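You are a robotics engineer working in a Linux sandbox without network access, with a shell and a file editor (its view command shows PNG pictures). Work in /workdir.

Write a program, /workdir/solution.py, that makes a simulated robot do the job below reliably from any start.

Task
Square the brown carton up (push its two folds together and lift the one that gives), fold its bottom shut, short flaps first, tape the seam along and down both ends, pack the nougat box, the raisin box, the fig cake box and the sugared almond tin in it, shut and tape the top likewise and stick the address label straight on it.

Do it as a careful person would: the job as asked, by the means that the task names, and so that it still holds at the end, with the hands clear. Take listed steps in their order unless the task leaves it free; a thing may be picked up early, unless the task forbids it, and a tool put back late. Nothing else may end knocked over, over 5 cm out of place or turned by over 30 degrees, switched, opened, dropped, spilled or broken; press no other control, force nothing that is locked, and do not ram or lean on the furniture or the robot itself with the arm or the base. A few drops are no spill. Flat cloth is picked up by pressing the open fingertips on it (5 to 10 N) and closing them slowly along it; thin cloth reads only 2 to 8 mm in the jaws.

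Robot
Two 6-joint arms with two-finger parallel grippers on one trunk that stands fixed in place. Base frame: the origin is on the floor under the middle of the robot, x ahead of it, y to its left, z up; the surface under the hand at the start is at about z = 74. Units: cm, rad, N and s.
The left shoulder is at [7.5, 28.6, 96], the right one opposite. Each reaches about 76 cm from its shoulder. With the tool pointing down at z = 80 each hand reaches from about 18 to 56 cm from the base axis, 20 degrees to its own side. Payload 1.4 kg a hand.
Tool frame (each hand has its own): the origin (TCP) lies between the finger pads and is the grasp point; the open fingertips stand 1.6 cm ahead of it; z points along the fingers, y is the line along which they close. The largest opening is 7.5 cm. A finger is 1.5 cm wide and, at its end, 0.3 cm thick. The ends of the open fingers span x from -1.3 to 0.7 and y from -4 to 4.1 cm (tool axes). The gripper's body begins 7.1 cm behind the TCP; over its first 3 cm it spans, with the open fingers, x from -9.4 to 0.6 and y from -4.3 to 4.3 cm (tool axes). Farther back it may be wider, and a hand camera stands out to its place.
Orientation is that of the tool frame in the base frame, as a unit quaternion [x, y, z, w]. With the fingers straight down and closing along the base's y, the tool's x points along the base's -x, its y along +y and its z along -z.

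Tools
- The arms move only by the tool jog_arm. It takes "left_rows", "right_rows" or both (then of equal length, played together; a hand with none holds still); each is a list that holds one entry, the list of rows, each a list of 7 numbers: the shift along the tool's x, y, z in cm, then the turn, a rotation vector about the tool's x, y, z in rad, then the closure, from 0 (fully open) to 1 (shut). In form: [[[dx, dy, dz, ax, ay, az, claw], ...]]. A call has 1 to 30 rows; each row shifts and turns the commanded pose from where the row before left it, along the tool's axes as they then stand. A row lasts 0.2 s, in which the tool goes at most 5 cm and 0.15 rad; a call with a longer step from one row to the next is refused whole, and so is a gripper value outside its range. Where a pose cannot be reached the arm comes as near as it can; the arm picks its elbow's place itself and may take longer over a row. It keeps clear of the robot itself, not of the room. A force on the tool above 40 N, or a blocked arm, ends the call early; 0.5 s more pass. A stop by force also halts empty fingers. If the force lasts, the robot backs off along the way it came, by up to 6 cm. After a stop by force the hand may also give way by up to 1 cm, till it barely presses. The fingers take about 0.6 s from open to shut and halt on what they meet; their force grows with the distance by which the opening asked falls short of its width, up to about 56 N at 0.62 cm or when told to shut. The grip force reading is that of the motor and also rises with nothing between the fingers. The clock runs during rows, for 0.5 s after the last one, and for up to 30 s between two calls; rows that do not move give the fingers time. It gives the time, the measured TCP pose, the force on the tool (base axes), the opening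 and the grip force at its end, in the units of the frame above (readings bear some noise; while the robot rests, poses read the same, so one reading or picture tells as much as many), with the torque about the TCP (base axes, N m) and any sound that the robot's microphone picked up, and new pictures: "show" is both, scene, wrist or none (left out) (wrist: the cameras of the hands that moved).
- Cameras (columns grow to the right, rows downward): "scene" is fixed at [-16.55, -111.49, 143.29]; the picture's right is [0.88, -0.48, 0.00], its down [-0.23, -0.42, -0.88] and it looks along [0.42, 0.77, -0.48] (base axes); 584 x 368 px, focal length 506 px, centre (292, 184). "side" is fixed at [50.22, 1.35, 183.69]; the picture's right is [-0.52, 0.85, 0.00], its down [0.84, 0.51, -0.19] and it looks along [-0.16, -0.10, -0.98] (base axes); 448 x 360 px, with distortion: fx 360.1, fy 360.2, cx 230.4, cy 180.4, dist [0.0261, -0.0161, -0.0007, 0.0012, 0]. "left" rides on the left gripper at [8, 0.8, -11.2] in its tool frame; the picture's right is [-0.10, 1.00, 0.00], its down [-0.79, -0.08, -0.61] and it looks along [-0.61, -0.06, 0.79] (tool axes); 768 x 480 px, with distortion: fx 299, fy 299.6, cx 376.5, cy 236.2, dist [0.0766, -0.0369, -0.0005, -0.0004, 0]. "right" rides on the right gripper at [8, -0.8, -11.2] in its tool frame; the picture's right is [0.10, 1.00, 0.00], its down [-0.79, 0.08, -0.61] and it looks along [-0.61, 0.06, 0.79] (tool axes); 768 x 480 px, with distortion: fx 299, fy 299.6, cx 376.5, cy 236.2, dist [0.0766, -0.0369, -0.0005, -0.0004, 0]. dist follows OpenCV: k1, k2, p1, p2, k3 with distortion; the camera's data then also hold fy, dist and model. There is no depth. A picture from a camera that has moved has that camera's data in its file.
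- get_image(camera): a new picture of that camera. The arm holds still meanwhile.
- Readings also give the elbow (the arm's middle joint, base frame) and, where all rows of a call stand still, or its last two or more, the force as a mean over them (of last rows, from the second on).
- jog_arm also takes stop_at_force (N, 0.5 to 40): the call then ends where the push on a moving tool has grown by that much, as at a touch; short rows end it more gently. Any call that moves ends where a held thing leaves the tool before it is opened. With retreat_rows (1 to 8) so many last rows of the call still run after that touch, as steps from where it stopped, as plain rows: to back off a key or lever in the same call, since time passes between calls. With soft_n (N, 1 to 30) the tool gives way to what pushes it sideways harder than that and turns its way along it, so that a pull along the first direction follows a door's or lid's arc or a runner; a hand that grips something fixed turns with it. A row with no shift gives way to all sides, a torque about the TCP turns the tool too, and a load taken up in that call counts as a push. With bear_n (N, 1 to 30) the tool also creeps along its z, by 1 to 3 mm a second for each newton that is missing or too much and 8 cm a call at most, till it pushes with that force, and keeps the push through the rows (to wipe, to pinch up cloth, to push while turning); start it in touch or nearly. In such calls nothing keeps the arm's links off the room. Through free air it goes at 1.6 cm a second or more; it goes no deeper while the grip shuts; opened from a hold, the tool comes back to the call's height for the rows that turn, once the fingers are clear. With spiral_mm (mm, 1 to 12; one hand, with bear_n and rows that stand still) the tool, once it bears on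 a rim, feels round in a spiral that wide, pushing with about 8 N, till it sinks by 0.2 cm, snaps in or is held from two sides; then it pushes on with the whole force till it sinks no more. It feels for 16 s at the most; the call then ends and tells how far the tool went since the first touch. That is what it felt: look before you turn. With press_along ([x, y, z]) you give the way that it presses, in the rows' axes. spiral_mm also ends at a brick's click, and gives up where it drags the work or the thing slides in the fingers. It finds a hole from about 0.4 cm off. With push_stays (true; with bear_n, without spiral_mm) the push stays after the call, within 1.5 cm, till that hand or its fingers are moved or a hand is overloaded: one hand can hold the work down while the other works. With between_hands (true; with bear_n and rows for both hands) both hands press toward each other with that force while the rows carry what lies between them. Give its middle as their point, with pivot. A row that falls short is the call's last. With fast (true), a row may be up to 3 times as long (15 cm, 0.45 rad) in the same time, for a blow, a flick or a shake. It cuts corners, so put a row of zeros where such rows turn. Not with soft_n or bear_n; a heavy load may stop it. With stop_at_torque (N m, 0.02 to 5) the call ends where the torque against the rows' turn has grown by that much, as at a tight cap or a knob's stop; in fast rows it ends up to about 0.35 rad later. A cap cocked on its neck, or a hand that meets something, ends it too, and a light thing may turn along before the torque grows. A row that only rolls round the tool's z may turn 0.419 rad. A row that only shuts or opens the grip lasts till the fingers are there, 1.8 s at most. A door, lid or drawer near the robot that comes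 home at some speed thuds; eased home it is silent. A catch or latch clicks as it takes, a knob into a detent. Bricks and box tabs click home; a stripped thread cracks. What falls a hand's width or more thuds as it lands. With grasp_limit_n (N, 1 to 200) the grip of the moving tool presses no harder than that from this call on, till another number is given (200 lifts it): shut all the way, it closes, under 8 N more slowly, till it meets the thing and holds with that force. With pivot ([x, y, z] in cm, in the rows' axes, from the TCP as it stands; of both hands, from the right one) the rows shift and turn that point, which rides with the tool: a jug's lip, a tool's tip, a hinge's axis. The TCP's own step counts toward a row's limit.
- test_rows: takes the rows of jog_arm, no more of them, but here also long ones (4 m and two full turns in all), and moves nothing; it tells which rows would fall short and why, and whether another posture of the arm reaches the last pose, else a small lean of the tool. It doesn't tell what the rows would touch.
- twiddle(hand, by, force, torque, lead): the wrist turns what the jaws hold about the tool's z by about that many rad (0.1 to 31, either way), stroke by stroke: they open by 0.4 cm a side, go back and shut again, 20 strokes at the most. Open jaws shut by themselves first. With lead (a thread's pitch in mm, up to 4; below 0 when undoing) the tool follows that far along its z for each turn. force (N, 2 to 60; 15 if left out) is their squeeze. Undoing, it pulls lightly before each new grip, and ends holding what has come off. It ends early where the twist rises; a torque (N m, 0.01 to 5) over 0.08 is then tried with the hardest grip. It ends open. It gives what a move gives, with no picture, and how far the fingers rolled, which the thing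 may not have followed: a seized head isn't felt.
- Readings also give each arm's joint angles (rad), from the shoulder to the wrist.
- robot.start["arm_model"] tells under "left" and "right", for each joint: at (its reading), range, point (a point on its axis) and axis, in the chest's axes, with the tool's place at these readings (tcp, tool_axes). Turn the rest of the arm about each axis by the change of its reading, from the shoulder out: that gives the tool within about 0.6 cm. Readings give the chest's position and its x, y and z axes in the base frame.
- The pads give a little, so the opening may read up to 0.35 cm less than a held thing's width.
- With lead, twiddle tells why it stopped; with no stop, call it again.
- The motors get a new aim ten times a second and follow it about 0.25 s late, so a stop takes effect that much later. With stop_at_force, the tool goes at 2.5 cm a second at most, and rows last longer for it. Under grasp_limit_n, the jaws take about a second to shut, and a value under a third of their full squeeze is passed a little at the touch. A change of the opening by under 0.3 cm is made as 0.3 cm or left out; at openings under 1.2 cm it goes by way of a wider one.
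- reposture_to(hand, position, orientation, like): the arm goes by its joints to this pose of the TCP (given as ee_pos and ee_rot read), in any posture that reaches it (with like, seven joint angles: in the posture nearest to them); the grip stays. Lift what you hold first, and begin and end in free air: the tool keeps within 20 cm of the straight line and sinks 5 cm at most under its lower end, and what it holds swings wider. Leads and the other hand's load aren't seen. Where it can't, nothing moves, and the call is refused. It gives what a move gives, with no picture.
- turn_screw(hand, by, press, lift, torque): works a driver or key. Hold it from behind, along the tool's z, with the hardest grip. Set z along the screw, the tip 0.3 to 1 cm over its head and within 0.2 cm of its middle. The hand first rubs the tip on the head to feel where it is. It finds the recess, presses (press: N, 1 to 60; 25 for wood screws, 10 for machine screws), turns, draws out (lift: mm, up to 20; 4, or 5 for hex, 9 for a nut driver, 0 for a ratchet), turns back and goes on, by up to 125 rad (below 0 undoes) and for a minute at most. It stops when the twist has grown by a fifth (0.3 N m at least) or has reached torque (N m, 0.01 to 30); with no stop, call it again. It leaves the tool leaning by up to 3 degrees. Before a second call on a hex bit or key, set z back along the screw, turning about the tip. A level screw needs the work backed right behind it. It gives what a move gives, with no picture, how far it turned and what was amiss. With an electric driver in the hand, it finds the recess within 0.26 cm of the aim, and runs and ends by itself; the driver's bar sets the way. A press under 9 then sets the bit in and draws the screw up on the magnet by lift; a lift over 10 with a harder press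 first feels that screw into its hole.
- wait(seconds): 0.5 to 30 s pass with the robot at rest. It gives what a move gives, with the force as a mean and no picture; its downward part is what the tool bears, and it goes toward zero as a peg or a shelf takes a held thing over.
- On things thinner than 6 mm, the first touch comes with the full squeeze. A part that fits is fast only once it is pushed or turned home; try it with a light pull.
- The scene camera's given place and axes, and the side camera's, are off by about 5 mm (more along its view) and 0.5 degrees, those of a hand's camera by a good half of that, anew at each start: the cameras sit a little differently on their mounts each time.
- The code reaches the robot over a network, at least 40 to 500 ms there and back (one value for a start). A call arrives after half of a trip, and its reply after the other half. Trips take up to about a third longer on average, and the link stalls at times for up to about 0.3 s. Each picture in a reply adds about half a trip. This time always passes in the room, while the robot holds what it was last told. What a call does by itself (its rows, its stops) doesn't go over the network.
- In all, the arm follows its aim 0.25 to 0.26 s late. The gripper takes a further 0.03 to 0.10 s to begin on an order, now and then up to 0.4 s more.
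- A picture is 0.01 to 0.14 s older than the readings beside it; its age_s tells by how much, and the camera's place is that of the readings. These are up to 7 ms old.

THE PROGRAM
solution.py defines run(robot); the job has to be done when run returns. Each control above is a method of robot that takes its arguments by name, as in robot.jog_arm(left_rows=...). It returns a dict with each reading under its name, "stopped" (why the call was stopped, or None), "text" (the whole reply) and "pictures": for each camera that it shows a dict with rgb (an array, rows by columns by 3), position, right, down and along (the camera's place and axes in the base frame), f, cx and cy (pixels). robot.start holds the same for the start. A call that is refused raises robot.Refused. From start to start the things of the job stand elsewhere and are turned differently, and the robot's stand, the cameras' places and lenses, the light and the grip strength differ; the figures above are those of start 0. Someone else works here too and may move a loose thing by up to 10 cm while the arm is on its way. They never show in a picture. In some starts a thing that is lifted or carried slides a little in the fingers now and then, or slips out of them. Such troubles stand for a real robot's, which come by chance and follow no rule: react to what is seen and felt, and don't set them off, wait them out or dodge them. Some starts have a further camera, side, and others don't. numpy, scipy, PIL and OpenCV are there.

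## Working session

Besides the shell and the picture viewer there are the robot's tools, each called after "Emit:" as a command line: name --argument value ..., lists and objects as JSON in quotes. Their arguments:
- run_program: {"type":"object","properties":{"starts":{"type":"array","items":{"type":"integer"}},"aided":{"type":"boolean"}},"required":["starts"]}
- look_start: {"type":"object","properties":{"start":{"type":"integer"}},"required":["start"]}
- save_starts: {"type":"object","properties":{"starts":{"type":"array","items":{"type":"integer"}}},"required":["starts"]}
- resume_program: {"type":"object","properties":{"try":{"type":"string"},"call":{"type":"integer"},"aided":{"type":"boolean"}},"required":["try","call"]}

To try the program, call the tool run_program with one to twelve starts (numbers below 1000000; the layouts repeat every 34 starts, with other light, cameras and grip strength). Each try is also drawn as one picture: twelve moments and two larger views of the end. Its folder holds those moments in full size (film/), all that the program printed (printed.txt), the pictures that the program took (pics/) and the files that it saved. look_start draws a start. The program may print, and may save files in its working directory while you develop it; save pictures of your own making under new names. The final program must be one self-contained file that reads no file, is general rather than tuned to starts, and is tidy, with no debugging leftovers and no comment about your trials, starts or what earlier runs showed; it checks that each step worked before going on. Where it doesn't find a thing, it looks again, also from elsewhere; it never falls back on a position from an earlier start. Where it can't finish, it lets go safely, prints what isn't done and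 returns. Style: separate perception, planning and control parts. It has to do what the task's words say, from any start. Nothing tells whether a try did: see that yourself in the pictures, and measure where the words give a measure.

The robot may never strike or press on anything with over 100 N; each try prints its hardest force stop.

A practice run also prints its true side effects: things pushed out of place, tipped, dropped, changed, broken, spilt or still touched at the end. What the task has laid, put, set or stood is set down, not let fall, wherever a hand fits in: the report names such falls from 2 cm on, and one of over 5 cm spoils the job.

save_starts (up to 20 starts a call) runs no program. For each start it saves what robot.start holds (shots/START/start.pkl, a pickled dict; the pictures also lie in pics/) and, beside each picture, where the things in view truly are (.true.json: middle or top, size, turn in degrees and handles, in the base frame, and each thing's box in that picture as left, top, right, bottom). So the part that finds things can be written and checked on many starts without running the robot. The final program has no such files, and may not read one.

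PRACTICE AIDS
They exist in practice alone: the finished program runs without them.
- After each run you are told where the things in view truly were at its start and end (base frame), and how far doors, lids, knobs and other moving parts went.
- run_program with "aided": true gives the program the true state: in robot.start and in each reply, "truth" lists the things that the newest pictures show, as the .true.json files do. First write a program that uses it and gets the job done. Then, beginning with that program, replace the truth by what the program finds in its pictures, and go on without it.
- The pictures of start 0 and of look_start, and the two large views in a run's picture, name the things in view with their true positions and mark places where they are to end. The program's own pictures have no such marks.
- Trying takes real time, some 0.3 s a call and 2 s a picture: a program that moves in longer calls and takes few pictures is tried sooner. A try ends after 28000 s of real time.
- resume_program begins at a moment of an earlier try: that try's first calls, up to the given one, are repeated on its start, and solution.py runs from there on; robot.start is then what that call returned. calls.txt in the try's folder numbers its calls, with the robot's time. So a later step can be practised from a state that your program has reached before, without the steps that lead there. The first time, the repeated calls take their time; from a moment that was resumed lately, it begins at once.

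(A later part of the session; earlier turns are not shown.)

```bash
cd /workdir; cat dev/rig.py dev/debug.py
```

```text
class Arm:
    """One arm's wanted state, and the command that brings its soft, rubbing joints there."""

    def __init__(self, hand, pose, claw):
        self.hand, self.claw = hand, claw
        self.goal = self.cmd = self.at = pose
        self.torque, self.drift, self.trim = np.zeros(6), np.zeros(6), np.zeros(3)
        self.weight, self.weight_at = 0.0, TIP

    def plan(self, states):
        """Adds to each (pose, torque, claw) the command and the way in which each joint last moved."""
        last, drift, out = solve_arm(self.hand, self.goal)[0], self.drift, []
        place, trim = self.goal.p, self.trim
        for pose, torque, claw in states:
            q = solve_arm(self.hand, pose)[0]
            drift, last = np.clip(drift + (q - last) / 0.004, -1, 1), q
            reach = np.linalg.norm((pose.p - ARM_BASE[self.hand])[:2])
            friction = vec(0.004, 0.006 + 0.0002 * reach, 0.009, 0.007, 0.008, 0.006)
            offset = friction * drift + (torque + Push(pose, Z * self.weight, self.weight_at).torques(self.hand)) / JOINT_STIFFNESS
            place, trim = pose.p, trim * math.exp(-np.linalg.norm(pose.p - place) / 15)
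            command = joint_axes(self.hand, q + offset)[2] @ joint_axes(self.hand, q)[2].inv() @ pose
            out.append((pose, torque, claw, command.shifted(trim), drift, trim))
        return out

    def forget(self):
        """The robot has set its command to where the tool is."""
        self.goal = self.cmd = self.at
        self.torque, self.drift, self.trim = np.zeros(6), np.zeros(6), np.zeros(3)


class Rig:
    """Both arms and the cameras: turns waypoints into rows and keeps the newest readings."""

    def __init__(self, robot):
        self.robot = robot
        self.cameras, self.arms, self.short = {}, {}, []
        self.take(robot.start)
        self.arms = {h: Arm(h, self.at[h], float(np.clip(1 - self.gap[h] / 7.5, 0, 1))) for h in HANDS}

    def take(self, reply):
        self.reply = reply
        if 'left_ee_pos' in reply:
            self.at = {h: Pose(reply[h + '_ee_pos'], Rotation.from_quat(reply[h + '_ee_rot']).as_matrix()) for h in HANDS}
            self.force = {h: np.array(reply[h + '_contact_force'], float) for h in HANDS}
            self.gap = {h: reply[h + '_finger_gap'] for h in HANDS}
            for h, arm in self.arms.items():
                arm.at = self.at[h]
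        for name, picture in (reply.get('pictures') or {}).items():
            self.cameras[name] = Camera(picture)
        return reply

    def call(self, name, **args):
        return self.take(getattr(self.robot, name)(**args))

    def look(self, name):
        self.call('get_image', camera=name)
        return self.cameras[name]

    def goal(self, hand):
        return self.arms[hand].goal

    def move(self, left=None, right=None, speed=12.0, spin=0.5, show='none', rest=0, **options):
        """Follow waypoints (a Pose or Push, a claw value, or a pair of both); True if the whole way was gone."""
        ways = {h: w if isinstance(w, list) else [w] for h, w in zip(HANDS, (left, right)) if w is not None}
        track = {h: [(self.arms[h].goal, self.arms[h].torque, self.arms[h].claw)] for h in ways}
        for i in range(max(len(w) for w in ways.values())):
            ends, n = {}, 1
            for h, way in ways.items():
                first = pose, torque, claw = track[h][-1]
                for part in (way[i] if isinstance(way[i], tuple) else (way[i],)) if i < len(way) else ():
                    if isinstance(part, (Pose, Push)):
                        pose, torque = (part, np.zeros(6)) if isinstance(part, Pose) else (part.pose, part.torques(h))
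                    else:
                        claw = float(part)
                distance, angle = first[0].gap(pose)
                strain = abs((torque - first[1]) / JOINT_STIFFNESS).max()
                n = max(n, *(math.ceil(v - 1e-6) for v in (5 * distance / speed, 5 * angle / spin, strain / 0.02)))
                ends[h] = first, (pose, torque, claw)
            for h, (a, b) in ends.items():
                track[h] += [(a[0].toward(b[0], k / n), a[1] + (b[1] - a[1]) * k / n, b[2]) for k in range(1, n + 1)]
        plans = {h: self.arms[h].plan(t[1:] + t[-1:] * rest) for h, t in track.items()}
        self.split_long_rows(plans)
        count = len(next(iter(plans.values())))
        size = math.ceil(count / math.ceil(count / 30))
        return all(self.play({h: p[i:i + size] for h, p in plans.items()}, show if i + size >= count else 'none', options)
                   for i in range(0, count, size))

    def split_long_rows(self, plans):
        i = 0
        while i < len(next(iter(plans.values()))):
            before = {h: p[i - 1][3] if i else self.arms[h].cmd for h, p in plans.items()}
            if any(d > 4.9 or a > 0.148 for d, a in (before[h].gap(p[i][3]) for h, p in plans.items())):
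                for h, p in plans.items():
                    p.insert(i, (*p[i][:3], before[h].toward(p[i][3], 0.5), *p[i][4:]))
            else:
                i += 1

    def play(self, plans, show, options):
        rows = {}
        for h, plan in plans.items():
            commands = [self.arms[h].cmd] + [s[3] for s in plan]
            steps = [a.inv() @ b for a, b in zip(commands, commands[1:])]
            rows[h + '_rows'] = [[[*map(float, d.p), *map(float, rotvec(d.R)), s[2]] for d, s in zip(steps, plan)]]
        reply = self.call('jog_arm', show=show, **rows, **options)
        stopped = reply['stopped'] or ''
        self.short = [h for h in plans if h + ' hand out of reach' in reply['text']]
        for h, plan in plans.items():
            arm = self.arms[h]
            arm.goal, arm.torque, arm.claw, arm.cmd, arm.drift, arm.trim = plan[-1]
        for h in HANDS if stopped else self.short:
            self.arms[h].forget()
        return not stopped and not self.short

    def error(self, hand):
        """How far the fingertips are from where they should be."""
        point = getattr(self.arms[hand], 'point', TIP)
        return self.goal(hand) @ point - self.at[hand] @ point

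    def settle(self, *hands, show='none', within=0.15, tries=2):
        """In free air: trim the commands till the tools stand at their goals."""
        for _ in range(tries):
            off = [h for h in hands if within < np.linalg.norm(self.error(h)) < 2.2]
            if not off:
                break
            for h in off:
                self.arms[h].trim = self.arms[h].trim + self.error(h)
            self.move(show=show, rest=1, **{h: () for h in off})

    def track(self, within=0.5, tries=3, speed=6.0, show='none', **goals):
        """In contact: go to the goals, and lean the commands on till the tools have come there; True if they have."""
        for _ in range(tries):
            if not self.move(**goals, speed=speed, rest=1, show=show):
                return False
            errors = {h: self.error(h) for h in goals}
            for h, error in errors.items():
                self.arms[h].trim = self.arms[h].trim + 0.8 * error
            if max(map(np.linalg.norm, errors.values())) < within:
                return True
        return False

    def feel(self, hand, way, reach, step=0.4, lag=0.6, force=5.0):
        """Creep along a straight line till something holds the tool back; gives the pose on that line, or None."""
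        way, start, before = unit(way), self.goal(hand), self.force[hand]
        for i in range(1, math.ceil(reach / step) + 1):
            error = self.error(hand)
            if error @ way < 0.6 * lag:
                self.arms[hand].trim = self.arms[hand].trim + 0.7 * (error - way * (error @ way))
            went = self.move(**{hand: start.shifted(way * step * i)}, speed=2.5, rest=1)
            behind = self.error(hand) @ way
            if not went:
                return None if self.short else self.at[hand]
            if behind > lag or (before - self.force[hand]) @ way > force:
                return self.goal(hand).shifted(-way * behind)
        return None

    def skim(self, hand, way, reach, hover=0.3, step=0.3):
        """Touch the table, then creep along just over it till an edge holds the fingertips back; gives that pose or None."""
        arm, way = self.arms[hand], unit(way)
        self.settle(hand)
        idle = self.force[hand]
        floor = self.feel(hand, -Z, 2.5, step=0.25, force=3.5)
        if floor is None:
            return None
        start, gone = floor.shifted(Z * hover), 0.0
        self.move(**{hand: [start.shifted(Z * 0.8), start.shifted(Z * 0.15)]}, speed=4, rest=1)
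        for _ in range(math.ceil(reach / step) + 6):
            load, error = self.force[hand] - idle, start.shifted(way * gone) @ TIP - self.at[hand] @ TIP
            if load[2] > 4 and error[2] > 0.12:
                arm.trim = arm.trim + Z * 0.3
            elif gone > 0.5 and (error @ way > 0.7 or -load @ way > 3.5):
                return start.shifted(way * (gone - error @ way))
            else:
                arm.trim = arm.trim + Z * 0.7 * (error[2] if gone else error[2] + 0.1)
                gone += step
            if gone > reach or not self.move(**{hand: start.shifted(way * gone)}, speed=2.5, rest=1):
                break
        return None



import json, pickle, time, base64, zlib
np.set_printoptions(precision=2, suppress=True, linewidth=200)
LOG = []
TRUTH = {}
_take = Rig.take
_call = Rig.call
CALLS = [0]; STRICT = [True]
def _dtake(self, reply):
    for t in reply.get('truth') or []:
        TRUTH[t['name'].replace('brown carton ', '').replace('brown carton', 'front wall')] = dict(t, t=reply.get('time'), call=CALLS[0])
    return _take(self, reply)
def _dcall(self, name, **args):
    CALLS[0] += 1
    r = _call(self, name, **args)
    LOG.append(dict({k: v for k, v in r.items() if k != 'pictures'}, call=CALLS[0], name=name, args=args, cams={c: {k: v for k, v in p.items() if k != 'rgb'} for c, p in (r.get('pictures') or {}).items()}))
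    for k, v in r.items():
        if 'out of reach' in k: print('!! #%d' % CALLS[0], k[:5], str(v)[:110])
    if r.get('stopped'): print('!! #%d' % CALLS[0], r['stopped'][:130])
    bad = [float(m) for m in re.findall(r'short by ([\d.]+) cm', r.get('text', ''))]
    if STRICT[0] and name == 'jog_arm' and (r.get('stopped') or bad):
        STRICT[0] = False; _dcall(self, 'get_image', camera='scene'); kn(self, 'abort'); raise SystemExit
    for c, p in (r.get('pictures') or {}).items():
        cv2.imwrite('c%03d_%s.png' % (CALLS[0], c), p['rgb'][:, :, ::-1])
        json.dump({k: np.asarray(v).tolist() for k, v in p.items() if k != 'rgb'}, open('c%03d_%s.json' % (CALLS[0], c), 'w'))
    return r
Rig.take = _dtake
Rig.call = _dcall
def ang(n):
    t = TRUTH.get(n)
    return '  ? ' if t is None else ('%4.0f' % t['now'] + ('' if t['call'] == CALLS[0] else '~'))
def note(rig, s='', hands=HANDS):
    f = TRUTH.get('front wall', {}) if TRUTH.get('front wall', {}).get('call') == CALLS[0] else {}
    hs = ' '.join('%s%s e%s F%s' % (h[0], rig.at[h].p.round(1), (rig.at[h].p - rig.goal(h).p).round(1), rig.force[h].round(0)) for h in hands)
    print('#%d %s W%s B%s T%s %s | %s %s' % (CALLS[0], s, ang('left wall'), ''.join(ang(a + ' bottom flap') for a in ('left', 'right', 'front', 'back')),
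        ''.join(ang(a + ' top flap') for a in ('left', 'right', 'front', 'back')), ('C%s y%s t%s' % (f.get('centre'), f.get('yaw'), f.get('tilt')) if f else 'L%s' % TRUTH.get('left wall', {}).get('centre')), hs, ''))
def dump():
    pickle.dump(LOG, open('log.pkl', 'wb'))
STATES = {}
def _flat(v):
    if isinstance(v, Pose): return ('POSE', v.p, v.R)
    if isinstance(v, dict): return {k: _flat(x) for k, x in v.items()}
    if isinstance(v, list): return [_flat(x) for x in v]
    return v
def _unflat(v):
    if isinstance(v, tuple) and len(v) == 3 and isinstance(v[0], str) and v[0] == 'POSE': return Pose(v[1], v[2])
    if isinstance(v, dict): return {k: _unflat(x) for k, x in v.items()}
    if isinstance(v, list): return [_unflat(x) for x in v]
    return v
def mark(rig, name, **extra):
    STATES[name] = dict(call=CALLS[0], arms={h: _flat(vars(rig.arms[h])) for h in HANDS}, truth=dict(TRUTH), **_flat(extra))
    pickle.dump(STATES, open('states.pkl', 'wb'))
    print('== mark', name, 'call', CALLS[0])
def restore(rig):
    if not RESUME: return None
    s = pickle.loads(zlib.decompress(base64.b64decode(RESUME)))
    s = _unflat(s)
    for h in HANDS: vars(rig.arms[h]).update(s['arms'][h])
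    CALLS[0] = s['call']
    for v in TRUTH.values(): v['call'] = s['call']
    for k, v in s['truth'].items(): TRUTH.setdefault(k, v)
    return s
def run(robot):
    rig = Rig(robot)
    try:
        experiment(rig, restore(rig))
    except SystemExit:
        pass
    except Exception:
        import traceback; traceback.print_exc()
    dump()
def at_point(point, R, own):
    return Pose(np.asarray(point, float) - R @ own, R)
def cs(a): return math.cos(math.radians(a)), math.sin(math.radians(a))
def grip(gam, u=-18.3, flip=0):
    z = vec(math.sin(math.radians(gam)), 0, -math.cos(math.radians(gam)))
    return Pose((u, 4.4, -0.6), aim(z, vec(1, 0, 1) * (1 if flip else -1)))
def gun(p, psi, phi):
    s = vec(*cs(psi), 0); c, sn = cs(phi); u = -s * sn - Z * c; w = np.cross(Z, s)
    return Pose(p, np.column_stack([u, np.cross(w, u), w]))
def eye_pose(eye, target, off=12, hint=None):
    """tool pose with the camera at eye and the target `off` degrees from tool z"""
    d = unit(np.asarray(target, float) - eye)
    R = aim(d, -Z if hint is None else hint) @ rot(Y, off)
    return Pose(np.asarray(eye, float) - R @ vec(8, 0, -11.2), R)
def true_parts(fresh=True):
    last = max(v['call'] for k, v in TRUTH.items() if 'wall' in k or 'flap' in k)
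    T = {k: v for k, v in TRUTH.items() if v['call'] >= last - (0 if fresh else 8)}
    th = next((T[k]['now'] for k in ('left wall', 'right wall') if k in T), TRUTH['left wall']['now'])
    d = vec(-cs(th)[0], cs(th)[1], 0); n = vec(cs(th)[1], cs(th)[0], 0)
    mid = {'front': (vec(0, -7.5, 0), -Y), 'back': (vec(0, -7.5, 0) + 15 * d, Y), 'left': (vec(11, -7.5, 0) + 7.5 * d, n), 'right': (vec(-11, -7.5, 0) + 7.5 * d, -n)}
    a, b = [], []
    for w, (c, out) in mid.items():
        if w + ' wall' in T: a.append(c); b.append(T[w + ' wall']['centre'])
        for end, sg in (('bottom', -1), ('top', 1)):
            t = T.get('%s %s flap' % (w, end))
            if t:
                co, si = cs(t['now'])
                a.append(c + Z * sg * ((4.8 if w in ('front', 'back') else 4.4) + 3.75 * co) - out * 3.75 * si); b.append(t['centre'])
    return np.array(a), np.array(b, float), th
def true_carton():
    """Frame K of the front wall and the wall angle."""
    a, b, th = true_parts()
    if len(a) < 4: a, b, th = true_parts(False)
    R = Rotation.align_vectors(b - b.mean(0), a - a.mean(0))[0].as_matrix()
    return Pose(b.mean(0) - R @ a.mean(0), R), th
def true_flat():
    """Frame F (on the table under fold B, at the bottom hinge)."""
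    K, th = true_carton()
    p = K @ vec(-11, -7.5, -4.8)
    return Pose((p[0], p[1], TABLE), rot(Z, heading(K.R[:, 2])))
def kn(rig, s='', hands=HANDS):
    K, th = true_carton()
    hs = ' '.join('%s%s e%s F%s' % (h[0], rig.at[h].p.round(1), (rig.at[h].p - rig.goal(h).p).round(1), rig.force[h].round(0)) for h in hands)
    c = K @ vec(-7.5 * cs(th)[0], -7.5 + 7.5 * cs(th)[1], 0)
    print(re.sub(r'(?<=\d)\.(?=[ \]])', '', re.sub(r'\[ +', '[', re.sub(' +', ' ', '#%d %s W%.0f B%s T%s c%s x%s z%s | %s' % (CALLS[0], s, th, ''.join(' ' + ang(a + ' bottom flap') for a in ('left', 'right', 'front', 'back')),
        ''.join(' ' + ang(a + ' top flap') for a in ('left', 'right', 'front', 'back')), c.round(1), K.R[:, 0].round(2), K.R[:, 2].round(2), hs)))))
def true_gun(guess):
    t = TRUTH['red tape gun']; c = np.array(t['centre']); d = unit(c - t['handles'][0])
    def res(v):
        R = from_rotvec(v) @ guess.R; b = R @ vec(1, -0.08, 0)
        return np.r_[R @ unit((9.5, 0.96, 0)) - d, np.radians(wrap(heading(b) - t['yaw'], 180)) * np.linalg.norm(b[:2]), 0.05 * v]
    R = from_rotvec(optimize.least_squares(res, np.zeros(3)).x) @ guess.R
    return Pose(c - R @ vec(-13.4, 5.25, 0), R)
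```

```bash
cd /workdir; sed -n 1,230p dev/steps.py
```

```text
DRY = False
def skim(rig, h, poses, own, want):
    for P in poses:
        rig.move(**{h: P}, speed=2.5, rest=1)
        rig.arms[h].trim = rig.arms[h].trim + 0.8 * Z * (want - (rig.at[h] @ own)[2])
def true_box():
    K, th = true_carton()
    return Pose(K @ vec(-7.5 * cs(th)[0], -7.5 + 7.5 * cs(th)[1], 0), K.R @ rot(Z, (90 - th) / 2))
def stand(x, y, near=0):
    if DRY: return Pose((x, y, TABLE), rot(Z, near))
    B = true_box()
    return Pose((B.p[0], B.p[1], TABLE), rot(Z, near + wrap(heading(B.R[:, 0]) - near, 180)))
PARK = {'left': Pose((30, 22, 104), down(-15, 15)), 'right': Pose((30, -34, 104), down(10, 15))}
def margin(hand, poses):
    return min(solve_arm(hand, getattr(p, 'pose', p))[1] for p in poses)
def best(hand, options, make, enough=0.25):
    return max(options, key=lambda o: min(margin(hand, make(o)), enough))
def tumble(rig, H, half, pts, target, force=9.0, gap=7.5, lean=0, guard=False):
    """H: level frame between the hands, y to the left; pts: the hull in it."""
    depth = lambda a: -(pts @ rot(Y, a).T)[:, 2].min()
    def right(H, out, tilt):
        return H @ tip_at(-Y * (half + 0.3 + out), pivot_R(tilt))
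    tilt = best('right', (10, 20, 30, 40, 50), lambda t: [right(H, 0, t), right(H.shifted(Z * 8), 5, t)])
    def hands(H, a, out=0, f=0, lean=0):
        d = rot(Y, 25 + a) @ X
        L = H @ tip_at(Y * (half + 0.2 + out), rot(X, lean) @ aim(-Y * cs(27)[0] + d * cs(27)[1], d))
        return dict(left=Push(L, -H.R[:, 1] * f), right=Push(right(H, out, tilt), H.R[:, 1] * f))
    hull = Block(H @ Pose((pts.max(0) + pts.min(0)) / 2), np.ptp(pts, axis=0))
    travel(rig, 'left', hands(H, 0, 4)['left'].pose, [hull], 1 - gap / 7.5); kn(rig, 'round', [])
    if guard:
        rig.move(left=hands(H, 0, 1)['left'], rest=1, speed=8); rig.settle('left')
    else:
        travel(rig, 'right', hands(H, 0, 4)['right'].pose, [hull, GUN_BLOCK], 1)
        rig.move(**hands(H, 0, 2), rest=1, speed=8)
        rig.settle(*HANDS)
    rig.move(**hands(H, 0), speed=4)
    rig.move(**hands(H, 0, 0, force), speed=3, rest=1, show='scene'); kn(rig, 'held')
    E = Pose((target[0], target[1], H.p[2]), rot(Z, target[2]))
    for angles in [(a,) for a in range(0, 91, 15)]:
        way = []
        for a in angles:
            P = H.toward(E, min(1, a / 60)); P.p[2] = TABLE + depth(a) + 2.5
            way.append(hands(P, a, 0, force))
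        rig.move(left=[w['left'] for w in way], right=[w['right'] for w in way], speed=8, rest=1, show='scene'); kn(rig, 'turn'); assert DRY or true_box().p[2] > 83
    P.p[2] = TABLE + depth(90) - 0.3
    rig.move(**hands(P, 90, 0, force), speed=3, rest=1); kn(rig, 'down')
    rig.move(**hands(P, 90, 0.5, 0), speed=3)
    way = [hands(P, 90, 3), hands(P.shifted(Z * 4), 50, 6)]
    rig.move(left=[w['left'] for w in way], right=[w['right'] for w in way], show='scene'); kn(rig, 'free', [])
def corners(lo, hi): return np.array([[x, y, z] for x in (lo[0], hi[0]) for y in (lo[1], hi[1]) for z in (lo[2], hi[2])], float)
def swivel(rig, S, half, top, target, flap=0):
    """Pinch the near flap and turn the carton clockwise. S: stand frame with x away from the robot."""
    E = Pose((target[0], target[1], TABLE), rot(Z, target[2]))
    grips = [Pose((-half, 0, top - 7.5), rot(Y, -flap)) @ tip_at((0, y, 5.2), down(90, t)) for t in (30, 20, 40) for y in (-3, 0, -6)]
    G = best('right', grips, lambda G: [S.toward(E, t) @ G.ahead(-b).shifted(Z) for t in (0, 0.5, 1) for b in (0, 5)])
    P = S @ G
    travel(rig, 'right', P.ahead(-6).shifted(Z * 1), [tube(S @ Pose(R=rot(Z, 90)), top)], 0.4)
    rig.move(right=P, rest=1); rig.settle('right')
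    rig.move(right=1, rest=6, grasp_limit_n=15); kn(rig, 'pinch %.2f' % rig.gap['right'], ['right'])
    rig.move(right=[S.toward(E, t).shifted(Z * 0.7) @ G for t in np.linspace(0, 1, 7)] + [E @ G], speed=8, rest=1); rig.settle('right'); kn(rig, 'yawed', ['right'])
    rig.move(right=0.4, rest=3)
    rig.move(right=(E @ G).ahead(-5).shifted(Z * 1), show='scene'); kn(rig, 'free', [])
def folder(S, half, hinge, r=5.8):
    def hands(a, f=0, out=0, up=0):
        c, sn = cs(a); d = {}
        for h, sg in (('left', 1), ('right', -1)):
            own = vec(-1 + 1.5 * np.clip((a - 30) / 30, 0, 1), 0, 1.6)
            p = vec(0 if half > 10 else -2, sg * (half + out - r * sn + 0.2 * c), hinge + up + r * c + 0.2 * sn)
            d[h] = Push(S @ at_point(p, (rot(Y, -22) @ down(-90, 36) if sg > 0 else rot(Y, -3) @ down(90, 45)) if half > 10 else rot(Y, -20) @ down(-90 * sg, 47), own), S.R @ vec(0, -sg * c, -sn) * f, own)
        return d
    return hands
def fold(rig, S, half, hinge, moment, angles, r=5.8, ahead=0):
    """Fold the left and the right flap of the stand frame S (y across their hinges) at once."""
    hands = folder(S, half, hinge, r)
    hull = Block(S.shifted(Z * (hinge + 7.9) / 2), (38 - 2 * half, 2 * half + 3, hinge + 7.9))
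    for h in ('right', 'left'):
        travel(rig, h, hands(22, 0, 4.5, 1)[h].pose, [hull, GUN_BLOCK], 0.3)
    rig.settle(*HANDS)
    rig.move(**hands(22), speed=4)
    for a in angles:
        at = lambda a: hands(a, moment / r * np.interp(a, (25, 50), (0, 1)))
        ok = rig.track(left=at(a)['left'], right=at(a + ahead * (90 - a) / 90)['right'], within=0.7, show='scene' if a in (60, angles[-1]) else 'none'); kn(rig, 'fold%d' % a)
        assert DRY or max(np.linalg.norm(rig.error(h)) for h in HANDS) < 2.5
    mark(rig, 'folded%d' % half, stage=2.5 if half > 10 else 5)
    return hands
def unfold(rig, hands):
    way = [hands(75), hands(45, 0, 0, 2), hands(0, 0, 4, 2)]
    both(rig, way, speed=8, show='scene'); kn(rig, 'free', [])
OPEN_HULL = np.array([[x, y, z] for x in (-11.2, 11.2) for y in (-7.5, 7.5) for z in (-12.3, 12.3)])
SIZES = {'nougat box': (13, 5.2, 2.4), 'raisin box': (8.5, 5, 3.6), 'fig cake box': (8, 5, 3), 'sugared almond tin': (5.2, 5.2, 5.8)}
def true_blocks():
    b = [Block(Pose(TRUTH[n]['centre'], rot(Z, TRUTH[n]['yaw'])), s) for n, s in SIZES.items() if n in TRUTH and TRUTH[n]['centre'][1] > 9]

    b.append(Block(Pose((57.8, 23, 77.7)), (17, 12, 7.6)))
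    b.append(Block(Pose((84, -15, 90)), (24, 60, 34)))
    return b
GUN_BLOCK = Block(Pose((46.1, -43.6, 76.9), rot(Z, 10)), (30, 13, 5.8))
def travel(rig, hand, goal, blocks, claw=None, load=np.zeros((0, 4)), spare=5.0):
    other = HANDS[hand == 'left']
    c, r = arm_balls(other, solve_arm(other, rig.at[other])[0], hand_balls(rig.gap[other]))
    gap = max(rig.gap[hand], 0 if claw is None else 7.5 * (1 - claw))
    space = Space(hand, np.r_[hand_balls(gap), load], list(blocks) + true_blocks(), (c[0], r))
    q, m, _ = solve_arm(hand, getattr(goal, 'pose', goal))
    ends = space.room(np.array([solve_arm(hand, rig.goal(hand))[0], q]))
    path = m > 0 and next(filter(None, (space.route(solve_arm(hand, rig.goal(hand))[0], q, spare * k) for k in (1, 0.6, 0.3, 0.12))), None)
    if m < 0.08 or ends[1] < 0.5 or not path: print('travel', hand, 'margin %.2f' % m, q, 'room', ends, space.rooms(q[None])[0].round(1))
    if not path:
        print('no route'); pickle.dump((hand, space.own, [(b.pose.p, b.pose.R, b.half) for b in space.blocks], space.other, solve_arm(hand, rig.goal(hand))[0], q), open('noroute.pkl', 'wb')); raise SystemExit
    rows = rows_along(space, path)
    if isinstance(goal, Push): rows = [Push(p, goal.force, goal.point) for p in rows]
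    return rig.move(**{hand: [p if claw is None else (p, claw) for p in rows]}, speed=25, spin=0.73, rest=1)
def tube(S, height=24.6):
    return Block(S.shifted(Z * height / 2), (24, 19, height))
def pivot_R(tilt): return rot(Y, -tilt) @ rot(X, 52) @ down(0)
def square(rig):
    F = true_flat()
    flat = Block(F @ Pose((4.8, 3.5, 0.6)), (24.6, 37, 1.2))
    own = vec(-0.25, 0.3, 1.6)
    T = lambda x, z, t=35, y=9: F @ at_point((x, y, z), rot(Y, -t) @ down(-90), own)
    ownr = vec(-0.25, -0.3, 1.6)
    U = lambda y, z, lean=24, x=-4: F @ at_point((x, y, z), rot(X, lean) @ down(0, 8), ownr)
    travel(rig, 'right', U(-17.5, 2.5), [flat, GUN_BLOCK], 1)
    travel(rig, 'left', T(-9.5, 2.5), [flat], 1)
    rig.move(left=T(-9.3, 1.6), right=U(-17, 1.4), rest=1)
    rig.skim('left', F.R[:, 0], 2.7, hover=0.6)
    P = rig.goal('left').shifted(-Z * 0.3)
    rig.move(left=Push(P, F.R @ vec(0.5, 0, -9)), speed=2, rest=2); kn(rig, 'pin', ['left'])
    F = true_flat()
    E = rig.skim('right', F.R[:, 1], 3.6, hover=0.3) or rig.goal('right')
    _, y0, z = F.inv() @ (E @ ownr); print(y0, z)
    def Q(a, fa, fn, dr=0, lean=24, x=-4):
        c, sn = cs(a); r = 15.2 + dr
        return Push(U(y0 + 15.2 - r * c, z + r * sn, lean, x), F.R @ (vec(0, sn, c) * fn + vec(0, c, -sn) * fa), ownr)
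    rig.move(right=Q(0, 2.5, 0), speed=2.5, rest=1)
    rig.move(right=[Q(*w) for w in [(5, 3, 1, 0, 28), (12, 3, 1, 0, 36), (25, 2.5, 1, 0, 52)]], speed=4, rest=1, show='scene'); kn(rig, 'lift', ['right'])
    assert DRY or TRUTH['left wall']['now'] > 15
    rig.move(right=[Q(*w) for w in [(45, 1, 1, -1, 60, -3), (65, 0, 1, -2.5, 60, 0.5), (87, 0, 1, -3.5, 54, 4)]], speed=7, rest=1); kn(rig, 'lift', ['right']); mark(rig, 'upright')
    for top in (138, 138):
        way = [Q(a, 0, 1, -3.5, 54 - 0.4 * (a - 87), 4) for a in np.linspace(87, top, 4)]
        rig.move(right=way, speed=8, rest=10); kn(rig, 'over', ['right'])
        rig.move(right=[Q(a, 0, 0, -3.5, 54 - 0.4 * (a - 87), 4) for a in (125, 105, 87, 68)], speed=8, rest=2); kn(rig, 'back', [])
        if not DRY and TRUTH['left wall']['now'] > 85: break
    rig.move(left=[P.shifted(Z * 0.5), P.ahead(-3), P.ahead(-7).shifted(Z)], speed=5, rest=1, show='scene'); kn(rig, 'unpinned', [])

def both(rig, way, **kw):
    return rig.move(left=[w['left'] for w in way], right=[w['right'] for w in way], **kw)
def upend(rig, H, target, ready=False, half=11.17, depth=22.3, zg=6.2, lean=0, t0=69):
    """H: level frame at the lying carton's middle, x away from its mouth."""
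    def hands(S, turn, tilt, back=0, lift=0):
        z = depth * cs(turn)[1] + zg * cs(turn)[0] + lift
        return {h: (S @ tip_at((0, s * half, z), rot(Y, -tilt) @ rot(X, -s * lean) @ down(0))).ahead(-back) for h, s in zip(HANDS, (1, -1))}
    S = H @ Pose((-10.0, 0, 0)); S.p[2] = TABLE
    if not ready:
        for h in HANDS[::-1]:
            travel(rig, h, hands(S, 0, t0, 3.6)[h], [Block(H @ Pose((depth / 2 - 11.15, 0, 0)), (depth + 2.3, 2 * half + 0.6, 38 - 2 * half)), GUN_BLOCK], 0.55)
        rig.settle(*HANDS)
        both(rig, [hands(S, 0, t0)], speed=5, rest=1); rig.settle(*HANDS); mark(rig, 'around', stage=1.5)
    rig.move(left=1, right=1, rest=6, grasp_limit_n=10); kn(rig, 'pinch %.2f %.2f' % (rig.gap['left'], rig.gap['right']), [])
    assert DRY or min(rig.gap.values()) > 0.1
    E = Pose((target[0], target[1], TABLE), rot(Z, target[2])) @ Pose((zg - 18.67 + half, 0, 0))
    M = S.toward(E, 0.5)
    both(rig, [hands(S.toward(M, a / 50), a, t0 - a, 0, 0.8) for a in range(10, 50, 10)] + [hands(M, 50, t0 - 50, 0, 0.3)], speed=8, rest=1, show='scene'); kn(rig, 'half', [])
    for h in HANDS:
        rig.move(**{h: 0.6}, rest=2)
        rig.move(**{h: hands(M, 50, 60, 0, 0.3)[h]}, rest=1); rig.settle(h)
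        rig.move(**{h: 1}, rest=6, show='scene'); kn(rig, 'regrip %.2f %.2f' % (rig.gap['left'], rig.gap['right']), [])
    both(rig, [hands(M.toward(E, (a - 50) / 40), a, 110 - a, 0, 1.0) for a in range(60, 91, 10)] + [hands(E, 90, 20)], speed=8, rest=2, show='scene'); kn(rig, 'down')
    rig.move(left=0.6, right=0.6, rest=3)
    both(rig, [hands(E, 90, 20, 5)], speed=6, rest=1, show='scene'); kn(rig, 'free', [])
def long_grip(sg, S, hinge, a, lead=0):
    """Pinch on a long flap's end; S: stand frame with y along the carton, sg: the flap's side in x."""
    H = S @ Pose((7.67 * sg, -8.9 if sg > 0 else -7.8, hinge), rot(Y, -a * sg))
    return H @ tip_at((0, 0, 4.3), rot(Y, -lead * sg) @ down(90, (75 if hinge > 12 else 68) if sg > 0 else 68))
def open_hull(S, hinge): return Block(S.shifted(Z * (hinge + 7.6) / 2), (16, 22.6, hinge + 7.6))
def take_flap(rig, sg, S, hinge):
    P = long_grip(sg, S, hinge, 0, 3 + 3 * sg)
    travel(rig, 'right', P.ahead(-6.5), [open_hull(S, hinge), GUN_BLOCK], 0.45)
    rig.move(right=P, rest=1, speed=8); rig.settle('right')
    rig.move(right=(long_grip(sg, S, hinge, 3, 2), 1), rest=5, grasp_limit_n=45); kn(rig, 'pinch %.2f' % rig.gap['right'], ['right'])
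def bend(rig, sg, S, hinge, angles):
    for a in angles:
        rig.track(right=Push(long_grip(sg, S, hinge, a, 2), (0, 0, -1)), tries=1, within=0.8, show='scene'); kn(rig, 'bend%d %.2f' % (a, rig.gap['right']), ['right'])
def let_go(rig, sg, S, hinge):
    rig.call('wait', seconds=3)
    P = long_grip(sg, S, hinge, 44)
    rig.move(right=P, speed=6)
    rig.move(right=0.65, rest=2)
    rig.move(right=[P.ahead(-3.6), P.ahead(-4.6).shifted(Z * 1.5)], speed=8, show='scene'); kn(rig, 'let go', [])
def carry(rig, sg, S, E, hinge, a=3):
    n = 2 + int(S.gap(E)[1] / 0.25)
    rig.move(right=[long_grip(sg, S.toward(E, k / n).shifted(Z * 0.3), hinge, a) for k in range(n + 1)] + [long_grip(sg, E, hinge, a)], speed=8, rest=1)
    rig.settle('right', show='scene'); kn(rig, 'carried', ['right'])
def across(x, y, yaw): return stand(x, y, yaw + 90) @ Pose(R=rot(Z, -90))
A = Pose((41.5, -3.5, TABLE), rot(Z, -26))
B = Pose((50, -10, TABLE), rot(Z, -85))
def edge_pose(N, hinge, x, y, z, fw=10): return N @ at_point((x, y, hinge + z), rot(Y, -fw) @ rot(X, -44) @ down(90), vec(-1, 0, 1.6))
def first(rig, hinge):
    S = across(*A.p[:2], -26)
    take_flap(rig, -1, S, hinge)
    carry(rig, -1, S, A, hinge); mark(rig, 'pinched', stage=2.7)
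    N = across(*A.p[:2], -26)
    E = lambda *a: edge_pose(N, hinge, *a)
    way = [E(2.5, 14, 5, 25), E(2.5, 5, 5, 18), E(3, -6.0, 4.5)]
    travel(rig, 'left', way[0], [open_hull(N, hinge)], 1); rig.settle('left')
    rig.move(left=way[1:], speed=8, rest=1); rig.settle('left')
    rig.move(left=Push(E(3.2, -6.0, -1.2), (0, 0, -2.5)), speed=5, rest=1, show='both'); kn(rig, 'held')
    bend(rig, -1, A, hinge, (20, 38))
    rig.move(left=[E(3.2, -6.0, 2), E(3, 5, 3, 18), E(3, 16, 4, 25)], speed=8); kn(rig, 'off', [])
    mark(rig, 'bent', stage=2.8)
    bend(rig, -1, A, hinge, (54, 70)); let_go(rig, -1, A, hinge); mark(rig, 'tucked', stage=3)
def second(rig, hinge):
    S = across(*A.p[:2], -26)
    travel(rig, 'left', PARK['left'], [open_hull(S, hinge)])
    take_flap(rig, 1, S, hinge)
    carry(rig, 1, S, B, hinge)
    bend(rig, 1, B, hinge, (25, 50, 70)); let_go(rig, 1, B, hinge); mark(rig, 'second', stage=4)
def lid(S, hinge): return Block(S.shifted(Z * (hinge + 4.6) / 2), (16, 22.6, hinge + 4.6))
def weigh(S, hinge, z, f=0, y=-7.5):
    own = vec(0.5, 0, 1.6)
    return Push(S @ at_point((0, y, hinge + z), rot(Y, -7 * (hinge < 12)) @ down(90, 48), own), (0, 0, -f), own)
def hold_shut(rig, hinge):
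    S = across(*B.p[:2], -90)
    travel(rig, 'left', weigh(S, hinge, 7).pose, [lid(S, hinge)], 0.2); rig.settle('left')
    for z, f in ((3.6, 1), (2, 7), (0.2, 12)):
        rig.track(left=weigh(S, hinge, z, f), tries=2, show='scene'); kn(rig, 'weigh', ['left'])
GUN0 = Pose((46.1, -43.6, 76.9), rot(Z, 10)) @ Pose((13.4, -5.25, 0))
def take_gun(rig, blocks):
    P = GUN0 @ grip(30)
    travel(rig, 'right', P.shifted(Z * 7), blocks + [GUN_BLOCK], 0); rig.settle('right')
    rig.move(right=P.shifted(Z * 0.2), rest=1); rig.settle('right')
```

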